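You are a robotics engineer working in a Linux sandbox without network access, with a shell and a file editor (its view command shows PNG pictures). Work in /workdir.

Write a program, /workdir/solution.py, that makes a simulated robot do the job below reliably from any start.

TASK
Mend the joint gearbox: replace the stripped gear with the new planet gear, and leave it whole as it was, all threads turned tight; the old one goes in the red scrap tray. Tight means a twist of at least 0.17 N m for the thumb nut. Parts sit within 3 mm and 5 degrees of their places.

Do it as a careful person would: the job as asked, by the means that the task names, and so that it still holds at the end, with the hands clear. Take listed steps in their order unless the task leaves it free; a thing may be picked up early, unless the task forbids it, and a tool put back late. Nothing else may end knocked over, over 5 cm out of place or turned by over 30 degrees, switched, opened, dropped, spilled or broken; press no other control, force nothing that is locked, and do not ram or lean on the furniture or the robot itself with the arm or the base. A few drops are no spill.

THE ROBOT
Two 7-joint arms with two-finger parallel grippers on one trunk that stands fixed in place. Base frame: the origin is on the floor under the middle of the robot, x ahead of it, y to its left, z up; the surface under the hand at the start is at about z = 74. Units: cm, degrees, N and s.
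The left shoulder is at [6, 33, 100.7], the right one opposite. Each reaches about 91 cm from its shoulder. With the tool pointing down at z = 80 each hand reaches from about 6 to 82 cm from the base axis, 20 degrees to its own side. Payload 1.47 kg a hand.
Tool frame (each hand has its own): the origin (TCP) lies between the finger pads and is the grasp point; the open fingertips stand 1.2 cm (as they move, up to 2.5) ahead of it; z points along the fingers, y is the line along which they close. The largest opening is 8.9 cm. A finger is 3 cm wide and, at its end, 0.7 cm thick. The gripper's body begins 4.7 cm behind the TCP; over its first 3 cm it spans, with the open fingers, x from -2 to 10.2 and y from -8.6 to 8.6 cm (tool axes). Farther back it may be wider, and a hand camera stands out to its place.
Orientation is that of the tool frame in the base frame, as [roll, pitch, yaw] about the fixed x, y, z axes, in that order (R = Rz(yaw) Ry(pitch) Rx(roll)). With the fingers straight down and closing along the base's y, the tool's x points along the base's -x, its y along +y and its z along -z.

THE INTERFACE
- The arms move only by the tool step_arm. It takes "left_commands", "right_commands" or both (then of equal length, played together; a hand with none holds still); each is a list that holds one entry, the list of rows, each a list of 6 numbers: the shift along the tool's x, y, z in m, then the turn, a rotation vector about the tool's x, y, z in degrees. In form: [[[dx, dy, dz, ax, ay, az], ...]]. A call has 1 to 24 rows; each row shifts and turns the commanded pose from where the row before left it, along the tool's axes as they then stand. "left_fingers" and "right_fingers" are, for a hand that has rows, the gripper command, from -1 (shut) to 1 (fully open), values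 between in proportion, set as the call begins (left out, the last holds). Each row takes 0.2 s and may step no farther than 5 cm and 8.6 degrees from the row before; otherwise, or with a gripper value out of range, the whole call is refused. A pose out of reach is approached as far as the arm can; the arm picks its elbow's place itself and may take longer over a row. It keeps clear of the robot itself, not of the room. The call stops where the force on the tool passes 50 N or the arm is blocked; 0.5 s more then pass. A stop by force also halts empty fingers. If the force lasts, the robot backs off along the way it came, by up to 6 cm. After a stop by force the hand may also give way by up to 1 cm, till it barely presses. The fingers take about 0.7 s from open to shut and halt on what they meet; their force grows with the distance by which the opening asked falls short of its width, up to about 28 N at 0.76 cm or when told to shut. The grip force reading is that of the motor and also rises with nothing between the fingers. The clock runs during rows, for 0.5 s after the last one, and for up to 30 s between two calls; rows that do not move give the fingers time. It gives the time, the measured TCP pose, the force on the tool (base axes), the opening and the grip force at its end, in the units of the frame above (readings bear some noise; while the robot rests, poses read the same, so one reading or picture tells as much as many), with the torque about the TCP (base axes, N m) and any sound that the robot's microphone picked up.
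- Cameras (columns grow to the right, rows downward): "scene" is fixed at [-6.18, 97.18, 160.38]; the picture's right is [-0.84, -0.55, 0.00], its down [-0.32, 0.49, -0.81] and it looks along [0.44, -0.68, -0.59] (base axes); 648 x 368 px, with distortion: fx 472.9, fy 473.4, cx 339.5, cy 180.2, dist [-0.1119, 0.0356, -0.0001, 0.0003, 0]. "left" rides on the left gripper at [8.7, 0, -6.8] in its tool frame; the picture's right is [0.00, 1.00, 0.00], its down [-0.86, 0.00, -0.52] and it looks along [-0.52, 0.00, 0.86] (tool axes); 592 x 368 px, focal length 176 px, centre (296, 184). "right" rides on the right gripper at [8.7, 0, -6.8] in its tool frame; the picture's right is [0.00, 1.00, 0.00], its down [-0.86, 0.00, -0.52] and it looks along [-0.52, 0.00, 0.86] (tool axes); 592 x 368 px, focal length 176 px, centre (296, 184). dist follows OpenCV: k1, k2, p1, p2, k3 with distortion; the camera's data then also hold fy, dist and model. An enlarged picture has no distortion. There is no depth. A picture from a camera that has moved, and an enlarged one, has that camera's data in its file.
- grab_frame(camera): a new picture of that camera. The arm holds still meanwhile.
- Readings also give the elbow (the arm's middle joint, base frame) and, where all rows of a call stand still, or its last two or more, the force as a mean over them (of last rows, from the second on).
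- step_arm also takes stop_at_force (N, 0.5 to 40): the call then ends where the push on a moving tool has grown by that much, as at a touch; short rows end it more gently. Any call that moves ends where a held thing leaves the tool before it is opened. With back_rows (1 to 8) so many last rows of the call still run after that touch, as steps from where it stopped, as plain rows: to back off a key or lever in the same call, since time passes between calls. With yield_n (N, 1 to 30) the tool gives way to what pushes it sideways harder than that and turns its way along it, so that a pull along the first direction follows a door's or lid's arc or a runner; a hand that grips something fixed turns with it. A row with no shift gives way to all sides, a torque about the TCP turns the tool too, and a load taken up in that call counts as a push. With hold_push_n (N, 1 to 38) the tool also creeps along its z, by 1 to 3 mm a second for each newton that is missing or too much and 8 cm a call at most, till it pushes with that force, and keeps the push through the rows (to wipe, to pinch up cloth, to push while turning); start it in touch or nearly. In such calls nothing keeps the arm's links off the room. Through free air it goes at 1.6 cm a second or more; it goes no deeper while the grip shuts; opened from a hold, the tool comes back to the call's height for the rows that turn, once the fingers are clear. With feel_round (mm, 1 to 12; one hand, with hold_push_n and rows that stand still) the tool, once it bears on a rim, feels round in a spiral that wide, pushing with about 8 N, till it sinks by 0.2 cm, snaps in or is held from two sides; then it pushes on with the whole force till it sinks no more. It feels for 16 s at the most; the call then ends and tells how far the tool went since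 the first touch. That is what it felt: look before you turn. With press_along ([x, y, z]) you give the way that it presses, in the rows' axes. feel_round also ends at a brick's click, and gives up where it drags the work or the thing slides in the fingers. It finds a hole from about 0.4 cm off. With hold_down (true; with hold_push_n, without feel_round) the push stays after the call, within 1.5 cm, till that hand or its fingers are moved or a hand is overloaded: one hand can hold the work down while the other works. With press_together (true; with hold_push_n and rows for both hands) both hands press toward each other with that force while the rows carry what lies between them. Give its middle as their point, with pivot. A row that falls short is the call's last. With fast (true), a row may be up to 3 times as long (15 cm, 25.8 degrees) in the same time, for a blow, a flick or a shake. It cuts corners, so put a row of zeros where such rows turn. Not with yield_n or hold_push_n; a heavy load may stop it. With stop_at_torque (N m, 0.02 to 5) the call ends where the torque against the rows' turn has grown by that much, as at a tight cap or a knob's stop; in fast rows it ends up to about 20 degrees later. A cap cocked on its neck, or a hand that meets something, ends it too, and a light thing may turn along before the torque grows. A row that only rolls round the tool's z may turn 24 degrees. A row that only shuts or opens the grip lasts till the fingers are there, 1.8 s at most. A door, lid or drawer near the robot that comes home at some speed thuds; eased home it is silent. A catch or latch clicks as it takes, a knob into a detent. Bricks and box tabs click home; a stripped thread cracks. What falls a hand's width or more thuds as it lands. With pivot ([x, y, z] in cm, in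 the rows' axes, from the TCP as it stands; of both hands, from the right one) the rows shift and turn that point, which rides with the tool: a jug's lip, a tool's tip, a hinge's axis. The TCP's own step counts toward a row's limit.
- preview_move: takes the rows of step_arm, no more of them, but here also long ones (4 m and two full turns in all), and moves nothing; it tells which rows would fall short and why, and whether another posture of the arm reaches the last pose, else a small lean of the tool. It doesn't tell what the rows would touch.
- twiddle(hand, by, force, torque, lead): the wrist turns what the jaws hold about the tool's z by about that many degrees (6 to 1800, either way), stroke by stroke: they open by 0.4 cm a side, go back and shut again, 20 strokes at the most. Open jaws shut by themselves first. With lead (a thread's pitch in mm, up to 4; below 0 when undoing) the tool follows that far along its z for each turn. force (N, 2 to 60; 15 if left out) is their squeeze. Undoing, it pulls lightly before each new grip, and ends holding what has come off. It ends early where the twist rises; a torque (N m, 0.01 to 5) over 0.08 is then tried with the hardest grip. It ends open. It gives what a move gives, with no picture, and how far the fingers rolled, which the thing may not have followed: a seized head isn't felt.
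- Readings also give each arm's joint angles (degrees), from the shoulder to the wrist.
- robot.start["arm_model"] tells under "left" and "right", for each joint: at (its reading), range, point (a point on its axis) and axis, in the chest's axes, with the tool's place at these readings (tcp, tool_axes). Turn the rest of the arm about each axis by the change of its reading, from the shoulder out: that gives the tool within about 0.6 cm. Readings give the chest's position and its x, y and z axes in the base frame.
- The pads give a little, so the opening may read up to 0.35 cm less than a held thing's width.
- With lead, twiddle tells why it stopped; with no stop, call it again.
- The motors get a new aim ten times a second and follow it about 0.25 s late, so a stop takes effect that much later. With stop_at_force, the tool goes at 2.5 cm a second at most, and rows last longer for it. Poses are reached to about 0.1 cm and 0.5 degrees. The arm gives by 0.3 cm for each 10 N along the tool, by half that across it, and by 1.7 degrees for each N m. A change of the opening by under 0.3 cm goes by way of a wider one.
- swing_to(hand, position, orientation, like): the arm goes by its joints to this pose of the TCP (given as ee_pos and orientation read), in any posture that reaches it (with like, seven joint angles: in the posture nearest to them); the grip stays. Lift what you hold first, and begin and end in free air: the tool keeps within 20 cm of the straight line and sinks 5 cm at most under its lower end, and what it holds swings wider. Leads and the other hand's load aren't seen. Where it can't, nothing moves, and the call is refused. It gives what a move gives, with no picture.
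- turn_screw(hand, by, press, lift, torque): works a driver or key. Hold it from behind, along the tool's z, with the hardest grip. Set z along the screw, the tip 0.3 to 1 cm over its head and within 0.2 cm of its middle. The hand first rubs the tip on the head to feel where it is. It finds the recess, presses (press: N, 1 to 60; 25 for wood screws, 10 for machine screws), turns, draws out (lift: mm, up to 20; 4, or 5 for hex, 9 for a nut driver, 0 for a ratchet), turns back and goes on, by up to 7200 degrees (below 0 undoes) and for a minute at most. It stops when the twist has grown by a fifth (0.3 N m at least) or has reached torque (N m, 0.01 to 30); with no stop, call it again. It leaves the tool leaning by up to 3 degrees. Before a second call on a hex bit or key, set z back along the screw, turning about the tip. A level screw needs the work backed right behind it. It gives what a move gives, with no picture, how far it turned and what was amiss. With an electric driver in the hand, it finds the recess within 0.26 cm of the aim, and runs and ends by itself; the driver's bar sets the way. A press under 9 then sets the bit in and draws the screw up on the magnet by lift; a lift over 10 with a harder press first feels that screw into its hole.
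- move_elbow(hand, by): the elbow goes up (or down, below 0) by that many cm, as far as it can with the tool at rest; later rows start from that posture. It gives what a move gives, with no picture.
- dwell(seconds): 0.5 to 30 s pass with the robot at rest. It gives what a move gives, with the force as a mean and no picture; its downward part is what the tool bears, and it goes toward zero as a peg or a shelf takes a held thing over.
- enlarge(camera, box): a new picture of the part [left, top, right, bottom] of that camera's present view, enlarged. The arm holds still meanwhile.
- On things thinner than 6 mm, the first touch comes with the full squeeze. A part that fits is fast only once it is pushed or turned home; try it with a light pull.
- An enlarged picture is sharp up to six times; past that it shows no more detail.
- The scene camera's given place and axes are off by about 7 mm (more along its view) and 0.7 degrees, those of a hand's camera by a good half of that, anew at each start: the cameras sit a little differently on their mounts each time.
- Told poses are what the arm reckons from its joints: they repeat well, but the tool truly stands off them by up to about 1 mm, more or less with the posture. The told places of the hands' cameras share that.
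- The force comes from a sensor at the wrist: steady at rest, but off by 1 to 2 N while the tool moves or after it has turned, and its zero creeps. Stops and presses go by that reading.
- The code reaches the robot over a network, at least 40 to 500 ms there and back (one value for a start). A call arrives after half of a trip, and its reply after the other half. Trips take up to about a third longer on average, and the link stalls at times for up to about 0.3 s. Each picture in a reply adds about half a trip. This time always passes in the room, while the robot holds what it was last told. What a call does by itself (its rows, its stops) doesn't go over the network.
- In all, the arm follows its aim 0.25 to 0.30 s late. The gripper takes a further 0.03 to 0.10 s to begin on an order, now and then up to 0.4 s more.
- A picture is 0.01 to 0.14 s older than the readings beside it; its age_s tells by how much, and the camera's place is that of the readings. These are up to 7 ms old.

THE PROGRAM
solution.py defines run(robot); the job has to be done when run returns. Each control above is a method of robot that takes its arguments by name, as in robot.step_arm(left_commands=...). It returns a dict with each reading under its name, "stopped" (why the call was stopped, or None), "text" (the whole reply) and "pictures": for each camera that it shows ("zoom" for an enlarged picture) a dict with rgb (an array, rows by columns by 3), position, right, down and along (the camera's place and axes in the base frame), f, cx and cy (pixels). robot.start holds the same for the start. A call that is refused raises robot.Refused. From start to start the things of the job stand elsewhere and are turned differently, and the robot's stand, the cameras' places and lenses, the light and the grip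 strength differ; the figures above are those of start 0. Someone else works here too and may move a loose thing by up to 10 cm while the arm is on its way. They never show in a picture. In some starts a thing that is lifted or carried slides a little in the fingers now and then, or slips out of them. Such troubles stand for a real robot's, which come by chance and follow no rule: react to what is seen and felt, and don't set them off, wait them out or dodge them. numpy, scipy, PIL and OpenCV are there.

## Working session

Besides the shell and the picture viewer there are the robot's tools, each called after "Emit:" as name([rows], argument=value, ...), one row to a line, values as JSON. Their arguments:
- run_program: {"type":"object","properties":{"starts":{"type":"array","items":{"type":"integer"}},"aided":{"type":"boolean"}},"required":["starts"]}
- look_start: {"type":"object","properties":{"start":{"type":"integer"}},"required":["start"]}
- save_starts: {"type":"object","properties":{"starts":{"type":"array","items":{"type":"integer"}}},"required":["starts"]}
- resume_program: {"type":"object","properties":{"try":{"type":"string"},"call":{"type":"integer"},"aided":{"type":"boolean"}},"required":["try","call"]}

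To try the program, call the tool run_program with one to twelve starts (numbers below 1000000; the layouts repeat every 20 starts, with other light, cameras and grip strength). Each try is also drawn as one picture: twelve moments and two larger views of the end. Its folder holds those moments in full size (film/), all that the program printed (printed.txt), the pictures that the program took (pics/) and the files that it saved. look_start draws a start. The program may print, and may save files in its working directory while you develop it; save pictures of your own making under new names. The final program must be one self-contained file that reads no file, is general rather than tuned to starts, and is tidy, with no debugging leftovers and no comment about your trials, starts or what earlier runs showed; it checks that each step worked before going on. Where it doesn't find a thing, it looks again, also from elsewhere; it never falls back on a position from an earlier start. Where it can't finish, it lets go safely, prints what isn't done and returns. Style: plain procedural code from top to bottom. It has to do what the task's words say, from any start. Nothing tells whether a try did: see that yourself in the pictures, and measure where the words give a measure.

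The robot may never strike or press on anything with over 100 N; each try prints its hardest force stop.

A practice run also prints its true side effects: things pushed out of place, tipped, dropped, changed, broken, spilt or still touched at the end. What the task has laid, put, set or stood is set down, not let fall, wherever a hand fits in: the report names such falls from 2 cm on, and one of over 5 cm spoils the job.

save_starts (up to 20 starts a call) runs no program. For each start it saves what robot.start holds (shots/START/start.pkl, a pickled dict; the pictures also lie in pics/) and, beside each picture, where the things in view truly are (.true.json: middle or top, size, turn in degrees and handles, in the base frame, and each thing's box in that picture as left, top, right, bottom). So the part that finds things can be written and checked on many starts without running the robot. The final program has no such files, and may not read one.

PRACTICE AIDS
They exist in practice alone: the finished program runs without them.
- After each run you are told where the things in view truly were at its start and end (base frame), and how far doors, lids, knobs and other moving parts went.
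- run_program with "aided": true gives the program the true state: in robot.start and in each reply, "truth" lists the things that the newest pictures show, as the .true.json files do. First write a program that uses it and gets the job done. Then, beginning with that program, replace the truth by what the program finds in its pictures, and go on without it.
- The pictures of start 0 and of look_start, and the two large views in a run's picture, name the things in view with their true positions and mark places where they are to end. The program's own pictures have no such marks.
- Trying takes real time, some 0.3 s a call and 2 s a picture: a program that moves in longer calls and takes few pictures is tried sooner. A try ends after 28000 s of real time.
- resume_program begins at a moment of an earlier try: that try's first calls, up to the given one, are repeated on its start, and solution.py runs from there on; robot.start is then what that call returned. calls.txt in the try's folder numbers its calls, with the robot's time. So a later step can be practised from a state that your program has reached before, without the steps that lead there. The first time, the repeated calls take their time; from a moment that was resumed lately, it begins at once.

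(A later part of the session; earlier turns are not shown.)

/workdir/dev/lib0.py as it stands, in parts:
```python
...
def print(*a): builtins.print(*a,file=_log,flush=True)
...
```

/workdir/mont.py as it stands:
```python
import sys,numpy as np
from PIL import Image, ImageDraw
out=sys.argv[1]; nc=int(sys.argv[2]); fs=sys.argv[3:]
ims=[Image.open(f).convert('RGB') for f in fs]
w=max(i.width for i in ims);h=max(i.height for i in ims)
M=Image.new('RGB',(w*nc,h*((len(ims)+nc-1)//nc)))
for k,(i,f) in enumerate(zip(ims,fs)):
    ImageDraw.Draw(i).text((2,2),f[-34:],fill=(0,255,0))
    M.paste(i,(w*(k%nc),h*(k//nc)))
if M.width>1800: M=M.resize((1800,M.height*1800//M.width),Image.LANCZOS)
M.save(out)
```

View /tmp/a.png

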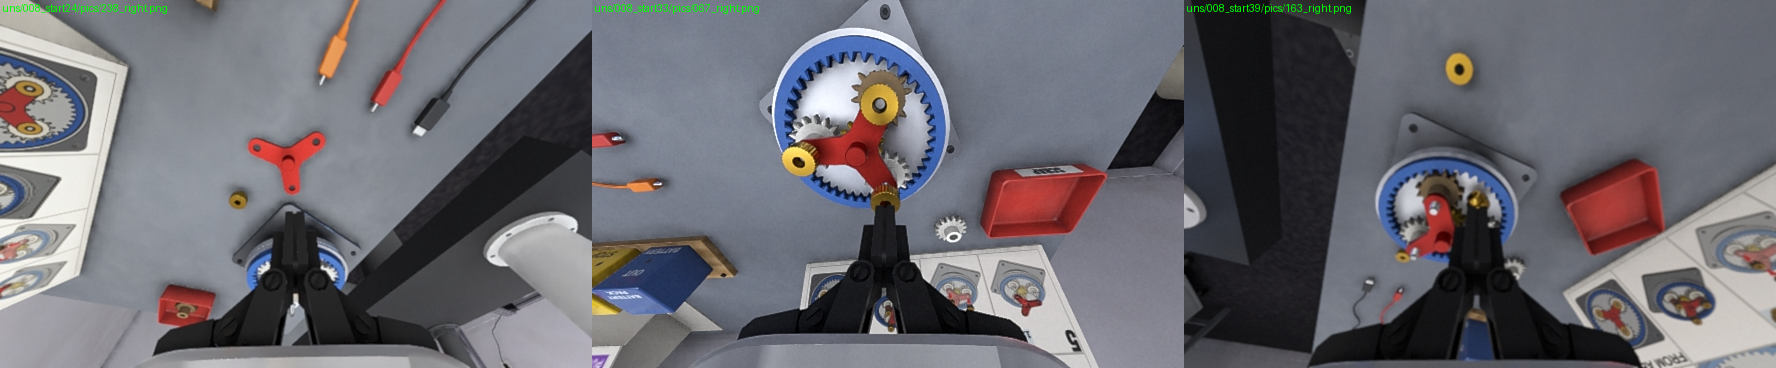

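```bash
cd /workdir; cat > f.sh <<'E'
sed -E 's/\[-?1[78][0-9.]+, /[/; s/; the commanded.*//; s/\((right|left) hand\): //; s/ j [-0-9.]+ / j /; s/the force on the tool changed by as much as was asked/FORCE/' | cut -c1-220
E
grep -v "  T " runs/008_start29/log.txt | tail -14 | head -12| sh f.sh; echo; grep  "^tw" runs/008_start*/log.txt | sed -E 's/runs.008_//; s/.log.txt:tw [0-9.]+//; s/\[-?1[78][0-9.]+, .*fingers//; s/the twist at the wrist rose to the torque asked for/OK/' | paste - - - | cut -c1-250; echo; grep -v "  T " runs/008_start34/log.txt | grep -A9 "77.35" | sh f.sh;  python3 mont.py /tmp/a.png 3 $(ls runs/008_start29/pics/*.png | tail -6)
```

```text
[29.714 -2.675 91.   ]97 531.6 [29.7, -2.71, 91.05] [0.1, -82.6] F [0.1, 0.1, 0.2] M [0.05, -0.04, 0.08] w 8.84 0.0 j 128.0
[ 31.208 -22.906  89.   ]94 534.1 [31.11, -23.0, 88.97] [0.2, -86.5] F [0.4, -0.2, 0.0] M [0.1, 0.01, 0.07] w 8.84 0.0 j 102.9
[ 31.6 -25.8  80.5]94 536.0 [31.53, -25.85, 80.53] [0.1, -86.3] F [0.3, -0.2, 0.2] M [0.1, -0.02, 0.08] w 3.56 0.1 j 98.4
[ 31.6 -25.8  76.9]94 538.1 [31.57, -25.81, 76.86] [0.0, -86.4] F [0.1, -0.2, 0.2] M [0.1, -0.06, 0.07] w 3.56 0.0 j 98.9
grip 539.3 [31.56, -25.81, 76.86] [0.0, -86.4] F [0.2, -0.4, 0.2] M [0.12, -0.01, 0.07] w 2.35 27.9 j 98.9
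[ 31.6 -25.8  88. ]94 540.9 [31.47, -25.86, 87.99] [0.1, -86.4] F [0.4, -0.3, -0.5] M [0.1, -0.01, 0.07] w 2.35 27.7 j 97.8
[28.518 -9.378 88.   ]94 543.0 [28.47, -9.34, 87.98] [0.1, -86.3] F [0.3, -0.2, -0.6] M [0.09, -0.01, 0.07] w 2.35 27.1 j 122.5
roll -272 546.2 [28.53, -9.32, 88.07] [0.2, -174.2] F [0.1, 0.0, -0.6] M [0.01, 0.0, 0.0] w 2.35 28.2 j -132.2
[28.518 -9.378 86.   ]6 548.4 [28.52, -9.44, 86.02] [0.2, -173.8] F [-0.1, 0.1, -0.3] M [-0.02, -0.01, 0.01] w 2.35 28.1 j -133.0
[28.518 -9.378 84.4  ]6 551.1 [28.48, -9.38, 85.14] [0.2, -173.8] F [-0.3, 0.1, 0.2] M [0.03, -0.02, -0.01] w 2.35 28.0 j -133.2 stopped in row 10 FORCE
roll 300 552.9 [28.46, -9.41, 85.11] [-0.1, 104.1] F [-0.2, -0.3, -0.2] M [0.12, 0.0, 0.03] w 2.35 28.5 j -56.0 stopped in row 5 the torque grew by the amount asked
tw 571.8 [28.47, -9.4, 85.01] [-0.1, -76.0] F [0.6, -0.3, -0.1] M [0.11, 0.04, 0.07] w 3.56 0.0 j 106.5 fingers rolled: 360.0 strokes: 3

start21 [40.52, -2.96, 84.31]  rolled: 33.0 strokes: 3 stopped: OK	start21 [33.96, -0.39, 84.35]  rolled: 21.0 strokes: 2 stopped: OK	start21 [35.02, -7.36, 84.32]  rolled: 10.0 strokes: 2 stopped: OK
start23 [53.76, -2.69, 84.29]  rolled: 0.0 strokes: 2 stopped: OK	start23 [46.79, -2.48, 84.13]  rolled: 10.0 strokes: 2 stopped: OK	start23 [50.04, -8.76, 84.15]  rolled: 262.0 strokes: 5 stopped: OK
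start25 [54.73, -8.55, 84.36]  rolled: 11.0 strokes: 2 stopped: OK	start25 [48.16, -6.01, 84.38]  rolled: 11.0 strokes: 2 stopped: OK	start25 [49.27, -13.02, 84.23]  rolled: 313.0 strokes: 4 stopped: OK
start27 [39.7, -12.72, 84.36]  rolled: 11.0 strokes: 2 stopped: OK	start27 [37.54, -6.01, 84.28]  rolled: 1.0 strokes: 2 stopped: OK	start27 [32.79, -11.25, 84.33]  rolled: 63.0 strokes: 3 stopped: OK
start28 [55.64, -15.14, 84.28]  rolled: 214.0 strokes: 5 stopped: OK	start28 [50.14, -10.79, 84.25]  rolled: 31.0 strokes: 2 stopped: OK	start28 [49.04, -17.77, 84.34]  rolled: 69.0 strokes: 2 stopped: OK
start29 [34.07, -5.2, 84.99]  rolled: 360.0 strokes: 3	start29 [27.63, -2.43, 84.99]  rolled: 360.0 strokes: 3	start29 [28.47, -9.4, 85.01]  rolled: 360.0 strokes: 3
start30 [41.81, -13.59, 84.31]  rolled: 0.0 strokes: 2 stopped: OK	start30 [34.85, -13.02, 84.37]  rolled: 20.0 strokes: 2 stopped: OK	start30 [37.87, -19.39, 84.42]  rolled: 37.0 strokes: 3 stopped: OK
start34 [36.62, -16.81, 84.28]  rolled: 1.0 strokes: 2 stopped: OK	start34 [29.97, -14.75, 84.3]  rolled: 1.0 strokes: 2 stopped: OK	start34 [31.38, -21.56, 84.28]  rolled: 1.0 strokes: 2 stopped: OK
start37 [34.9, -6.43, 84.37]  rolled: 10.0 strokes: 2 stopped: OK	start37 [29.06, -2.54, 84.3]  rolled: 1.0 strokes: 2 stopped: OK	start37 [28.58, -9.49, 84.31]  rolled: 9.0 strokes: 2 stopped: OK

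[32.542  0.198 77.35 ]-81 442.9 [32.52, 0.22, 77.28] [0.2, 98.9] F [-0.1, 0.6, -0.7] M [-0.08, -0.01, 0.0] w 3.04 0.0 j -44.0
grip 444.4 [32.51, 0.23, 77.31] [0.1, 98.9] F [-0.1, 0.3, -0.8] M [-0.04, -0.01, 0.0] w 0.0 20.9 j -44.0
[32.542  0.198 88.   ]-81 446.0 [32.51, 0.24, 87.99] [0.1, 99.0] F [-0.2, 0.2, -0.5] M [-0.03, -0.03, 0.0] w 0.0 20.6 j -47.4
[ 32.675 -17.725  88.   ]12 449.5 [32.66, -17.67, 87.91] [-0.1, -167.9] F [0.9, -1.4, 1.8] M [0.2, 0.13, -0.01] w 0.0 20.7 j -156.2
[ 32.675 -17.725  86.5  ]12 451.5 [32.66, -17.69, 86.43] [-0.1, -168.0] F [0.5, -1.3, 1.7] M [0.19, 0.08, -0.01] w 0.0 21.3 j -156.3
[ 32.675 -17.725  84.   ]12 455.7 [32.63, -17.7, 83.95] [-0.1, -168.0] F [0.1, 0.1, 0.2] M [-0.01, 0.02, 0.0] w 0.0 20.7 j -156.6
grip 457.5 [32.64, -17.69, 83.97] [-0.1, -168.0] F [0.2, 0.1, -0.1] M [-0.01, 0.03, 0.0] w 2.81 0.0 j -156.6
[ 32.675 -17.725  89.   ]12 459.0 [32.64, -17.65, 88.99] [0.0, -168.0] F [0.2, 0.4, 0.1] M [-0.06, 0.03, 0.0] w 2.81 0.0 j -156.0
[ 42.787 -23.427  89.   ]151 466.5 [42.71, -23.35, 89.06] [-0.1, -29.6] F [-1.2, 2.2, -3.1] M [-0.32, -0.18, 0.01] w 8.79 0.1 j 42.5
[ 45.4 -25.   80.5]151 468.7 [45.34, -24.96, 80.53] [-0.2, -29.5] F [-1.3, 2.5, -3.4] M [-0.38, -0.19, 0.01] w 3.59 0.0 j 42.3
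```

View /tmp/a.png

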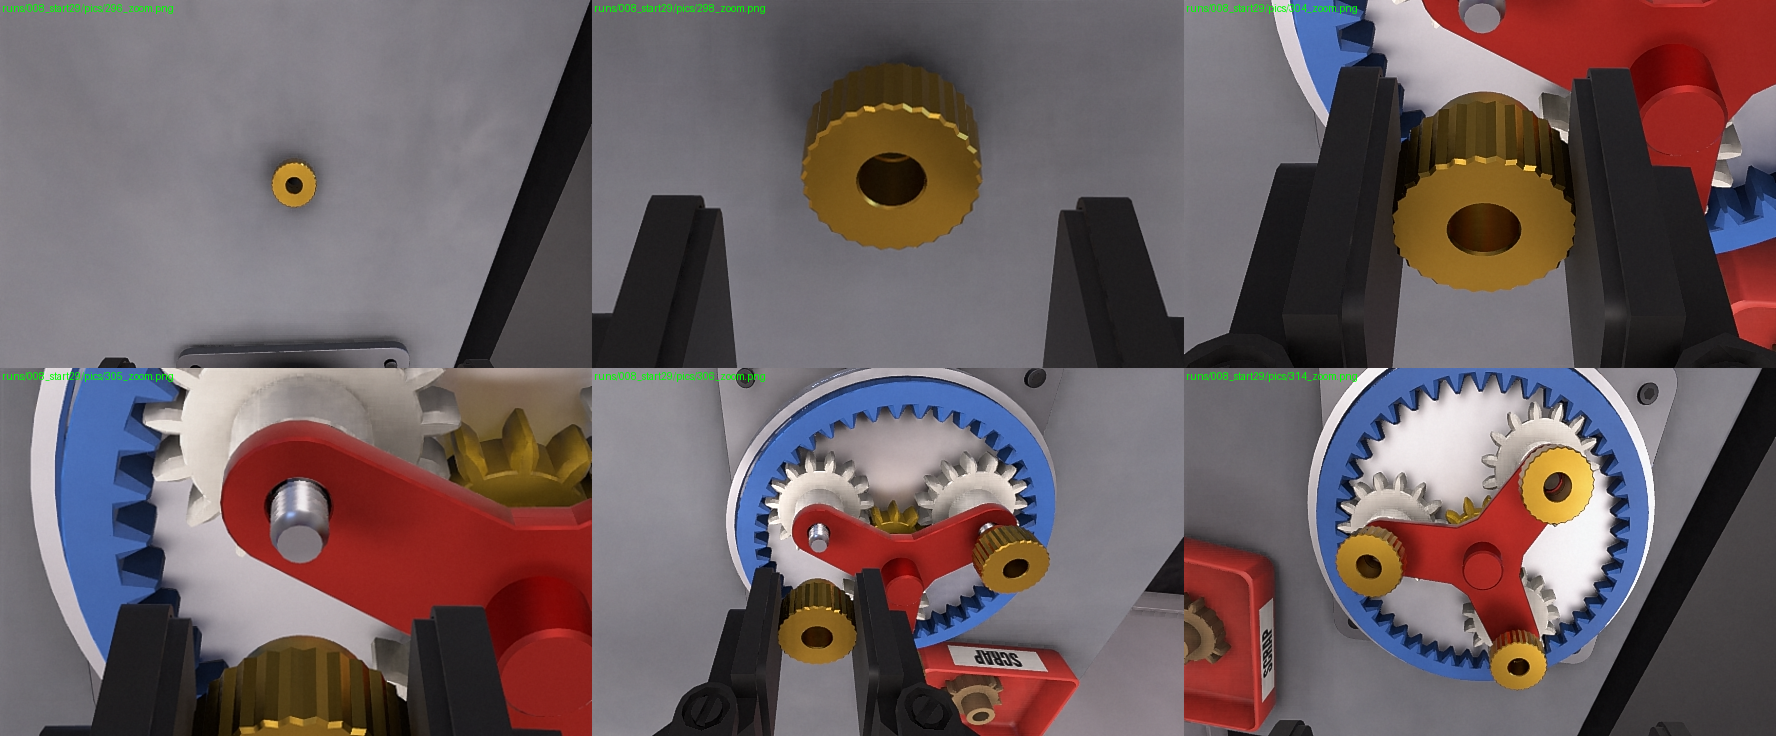

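```bash
cd /workdir; python3 - <<'E'
import pickle,glob,numpy as np
np.set_printoptions(precision=2,suppress=True)
for f in sorted(glob.glob('runs/008_start34/shot*plate*')):
    d=pickle.load(open(f,'rb'))
    print(d['name'],d['pose'][0],[(t['centre'],t['yaw']) for t in d['truth'] if t['name']=='keeper plate'])
nm={'nutheld':'thumb nut','plateheld':'keeper plate','oldheld':'stripped gear','newheld':'planet gear'}
for r in sorted(glob.glob('runs/008*')):
    o=[]
    for f in sorted(glob.glob(r+'/shot*held*')):
        d=pickle.load(open(f,'rb'));p,R=d['pose']
        ts=[t for t in d['truth'] if t['name']==nm[d['name']]]
        if not ts: continue
        t=min(ts,key=lambda t:np.linalg.norm(t['centre']-p))
        c=np.array(t['centre'])
        if d['name']=='plateheld': c[:2]-=1.01*np.array([np.cos(np.radians(t['yaw']+90)),np.sin(np.radians(t['yaw']+90))])
        v=R.T@(c-p)
        o.append('%s %.1f %.1f t%d'%(d['name'][:2],v[0],v[2],t['tilt']))
    print(r[-2:],' | '.join(o))
E
for s in 21 23 25 27 28 29 30 34 37; do grep -v "  T " runs/008_start$s/log.txt | grep -A1 -E " (82|84)\. +\]" | grep -E "stopped|^ [0-9]" | sh f.sh | sed "s/^/$s /"; done; python3 - <<'E'
import pickle,glob,numpy as np
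from PIL import Image
ims=[]
for n in ['boxplate','plategrip','boxopen','oldgear','gap','newgear2','newheld','pin','platetable2','plateover','platein','tray']:
    f=sorted(glob.glob(f'/workdir/runs/008_start21/shot*_{n}.pkl'))[-1]
    ims.append(pickle.load(open(f,'rb'))['pic']['rgb'])
Image.fromarray(np.vstack([np.hstack(ims[i*3:i*3+3]) for i in range(4)])).save('/tmp/a.png')
E
```

```text
boxplate [ 35.67 -17.09  90.97] [([33.7, -17.5, 81.9], -78.0)]
boxplate2 [ 32.68 -17.7   88.08] [([33.7, -17.5, 81.9], -78.0)]
plategrip [ 32.73 -17.67  84.27] [([33.7, -17.5, 81.9], -78.0)]
plateheld [ 32.73 -17.7   88.01] [([33.7, -17.5, 85.6], -78.0)]
plateheld [32.44  0.15 78.44] [([32.6, -0.9, 75.5], -171.0)]
platetable [32.38 -2.79 87.92] [([32.7, -0.8, 74.9], -171.0)]
platetable2 [32.49  0.31 81.96] [([32.7, -0.8, 74.9], -171.0)]
plateheld [ 32.66 -17.67  87.91] [([39.2, -0.2, 74.9], -172.0)]
plateover [ 32.66 -17.69  86.43] [([39.2, -0.2, 74.9], -172.0)]
platein [ 32.63 -17.7   83.95] [([39.2, -0.2, 74.9], -172.0)]
21 nu 0.0 2.2 t0 | nu -0.1 2.2 t2 | nu 0.0 2.1 t0 | pl -0.0 2.3 t0 | pl -0.2 2.3 t0 | ol -0.1 2.6 t0 | ne 0.0 2.6 t0 | ne -0.0 2.7 t0 | pl 0.0 2.4 t0 | nu 0.0 2.0 t0 | nu 0.1 2.1 t0 | nu 0.2 2.0 t1
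23 nu 0.0 2.2 t0 | nu 0.0 2.2 t0 | nu 0.0 2.1 t0 | pl -0.0 2.4 t0 | pl -0.0 2.4 t0 | ol -0.1 2.6 t0 | ne 0.1 2.6 t0 | ne 0.1 2.6 t0 | pl -0.0 2.3 t0 | nu 0.0 2.1 t1 | nu -0.0 2.0 t0 | nu -0.1 2.0 t0
24 nu -0.0 2.2 t0 | nu -0.1 2.1 t0 | nu 0.0 2.1 t0 | pl -0.1 2.4 t0 | pl 0.0 2.3 t1 | ol -0.1 2.7 t0 | ne -0.0 2.6 t0 | ne -0.0 2.7 t0
25 nu 0.0 2.2 t0 | nu 0.0 2.2 t0 | nu 0.0 2.1 t0 | pl -0.0 2.3 t0 | pl 0.0 2.3 t0 | ol 0.0 2.7 t0 | ne -0.0 2.6 t0 | ne 0.0 2.6 t1 | pl -0.0 2.3 t0 | nu 0.1 2.1 t0 | nu 0.0 2.0 t0 | nu -0.0 2.0 t0
27 nu -0.1 2.2 t0 | nu -0.1 2.1 t0 | nu -0.1 2.1 t0 | pl -0.1 2.4 t0 | pl -0.0 2.3 t0 | ol -0.1 2.7 t0 | ne -0.1 2.6 t0 | ne -0.1 2.6 t0 | pl -0.1 2.4 t1 | nu -0.0 2.0 t0 | nu -0.0 2.0 t0 | nu -0.0 2.1 t0
28 nu 0.1 2.2 t0 | nu -0.0 2.2 t0 | nu 0.1 2.2 t0 | pl -0.1 2.4 t0 | pl -0.0 2.4 t0 | ol -0.2 2.8 t0 | ne -0.0 2.7 t0 | ne -0.0 2.6 t1 | pl -0.0 2.3 t0 | nu -0.1 2.0 t0 | nu 0.0 1.8 t1 | nu 0.1 2.0 t0
29 nu -0.0 2.3 t0 | nu 0.1 2.1 t0 | nu -0.1 2.1 t0 | pl -0.1 2.3 t0 | pl -0.1 2.2 t0 | ol -0.1 2.7 t0 | ne 0.0 2.9 t0 | ne 0.0 2.9 t0 | pl -0.0 2.4 t0 | nu -0.0 2.0 t1 | nu -0.1 1.9 t0 | nu -0.1 2.0 t0
30 nu -0.1 2.3 t0 | nu 0.0 2.1 t0 | nu -0.1 2.1 t0 | pl -0.1 2.3 t0 | pl -0.0 2.3 t1 | ol -0.1 2.7 t0 | ne -0.0 2.6 t0 | ne -0.0 2.6 t1 | pl -0.1 2.4 t0 | nu 0.0 2.0 t0 | nu 0.1 2.0 t1 | nu -0.0 2.1 t0
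33 
34 nu 0.1 2.2 t0 | nu 0.1 2.2 t0 | nu 0.0 2.2 t0 | pl 0.0 2.4 t0 | pl -0.1 2.9 t0 | ol -0.1 2.7 t0 | ne -0.1 2.9 t0 | ne -0.0 2.8 t1 | pl -10.2 13.0 t0 | nu -0.0 1.9 t0 | nu -0.0 2.1 t0 | nu 0.1 2.1 t0
37 nu 0.0 2.3 t0 | nu 0.0 2.2 t1 | nu 0.0 2.2 t0 | pl -0.1 2.3 t0 | pl -0.0 2.3 t0 | ol -0.0 2.6 t0 | ne 0.1 2.8 t1 | ne -0.0 2.8 t1 | pl -0.1 2.3 t0 | nu 0.1 2.1 t0 | nu 0.0 2.0 t0 | nu 0.1 2.1 t0
39 nu 0.0 2.2 t0 | nu -0.1 2.1 t0 | nu -0.1 2.1 t0
21 [33.951 -0.378 82.   ]297 368.8 [34.02, -0.34, 82.25] [0.2, 116.9] F [-0.2, -0.3, 0.4] M [0.02, -0.01, 0.0] w 2.21 27.6 j -69.1 stopped in row 22 FORCE
21 [36.5   -3.525 84.   ]9 398.0 [36.55, -3.48, 84.34] [0.0, -170.9] F [0.2, 0.0, 0.4] M [-0.01, 0.02, -0.01] w 1.6 28.0 j -145.7 stopped in row 14 FORCE
23 [46.79  -2.529 82.   ]339 370.0 [46.84, -2.53, 82.17] [-0.1, 159.0] F [-0.7, 0.0, 0.4] M [-0.02, -0.11, 0.0] w 2.2 28.0 j -154.0 stopped in row 21 FORCE
25 [48.122 -6.098 82.   ]312 374.2 [48.23, -6.11, 82.24] [-0.2, 131.1] F [-0.5, -0.4, 0.7] M [0.0, -0.03, 0.0] w 2.16 28.1 j -96.8 stopped in row 22 FORCE
27 [37.517 -6.064 82.   ]255 352.6 [37.54, -6.05, 82.21] [0.0, 75.0] F [0.6, 0.6, 0.6] M [0.04, 0.01, 0.0] w 2.2 28.2 j -40.4 stopped in row 21 FORCE
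27 [ 36.675 -10.025  84.   ]-42 376.6 [36.76, -10.02, 84.24] [0.0, 137.9] F [0.2, -0.1, 0.3] M [-0.02, 0.04, 0.01] w 1.6 27.5 j -90.6 stopped in row 14 FORCE
28 [ 50.083 -10.82   82.   ]298 364.6 [50.05, -10.78, 82.27] [-0.3, 118.0] F [-0.1, -0.1, 0.6] M [-0.02, -0.01, 0.01] w 2.19 28.5 j -118.6 stopped in row 22 FORCE
28 [ 51.6   -14.575  84.   ]-8 389.5 [51.6, -14.57, 84.2] [0.0, 172.1] F [-0.5, -0.3, 0.7] M [0.04, -0.06, 0.0] w 1.59 27.9 j 163.6 stopped in row 14 FORCE
29 [27.663 -2.416 82.   ]310 394.5 [27.62, -2.35, 82.44] [0.2, 129.8] F [0.2, -0.4, 0.7] M [0.02, 0.03, 0.0] w 2.16 28.4 j -75.2 stopped in row 22 FORCE
29  398.8 [27.63, -2.31, 82.43] [0.3, 130.0] F [-1.1, -2.1, 6.3] M [0.05, 0.04, 0.04] w 2.16 27.9 j -75.3
29 [30.1  -5.65 84.  ]7 429.0 [30.11, -5.52, 85.78] [0.0, -173.0] F [0.6, 1.2, -0.1] M [0.04, -0.04, 0.05] w 1.61 27.8 j -139.1 stopped in row 7 FORCE
29  434.5 [30.05, -5.66, 84.3] [-0.5, -172.5] F [0.1, -0.1, 0.4] M [-0.01, 0.0, -0.01] w 1.61 27.8 j -139.9 the right tool went since the first touch: [-0.08, -0.13, -1.45] stopped in row 3 it sank and bears again, or is he
30 [ 34.842 -13.06   82.   ]336 366.1 [34.8, -13.08, 82.27] [0.2, 155.9] F [-0.1, 0.3, -0.5] M [-0.03, -0.04, 0.0] w 2.18 27.9 j -115.5 stopped in row 22 FORCE
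30 [ 38.2   -15.325  84.   ]26 386.1 [38.21, -15.28, 84.31] [-0.1, -154.1] F [-0.4, -0.3, 0.3] M [0.06, -0.05, -0.01] w 1.6 27.9 j -170.8 stopped in row 14 FORCE
34 [ 29.965 -14.715  82.   ]300 424.3 [29.92, -14.68, 82.45] [-0.1, 120.2] F [-0.2, 0.6, 0.8] M [0.0, 0.0, -0.01] w 2.16 27.7 j -81.4 stopped in row 21 FORCE
34  428.9 [29.95, -14.66, 82.42] [-0.2, 120.6] F [-1.0, 0.2, 6.8] M [-0.08, 0.1, 0.04] w 2.16 27.9 j -82.0
37 [29.075 -2.535 82.   ]284 378.7 [29.09, -2.56, 82.42] [0.2, 104.0] F [-0.1, 0.0, 0.5] M [0.0, -0.01, 0.01] w 2.18 27.7 j -50.2 stopped in row 21 FORCE
37  382.8 [29.1, -2.56, 82.4] [0.0, 104.0] F [-1.6, -1.2, 6.5] M [0.01, -0.02, 0.04] w 2.18 28.3 j -50.7
37 [30.85  -6.175 84.   ]-4 410.5 [30.82, -6.2, 85.43] [-0.3, 176.0] F [-0.2, 0.5, -0.6] M [-0.04, -0.01, 0.0] w 1.6 27.9 j -125.2 stopped in row 8 FORCE
37  420.3 [30.64, -6.09, 84.15] [0.4, 176.1] F [0.8, -0.1, -0.1] M [-0.07, 0.02, 0.0] w 1.6 28.0 j -124.5 the right tool went since the first touch: [-0.17, 0.04, -0.04] stopped in row 3 it sank and bears again, or is held 
```

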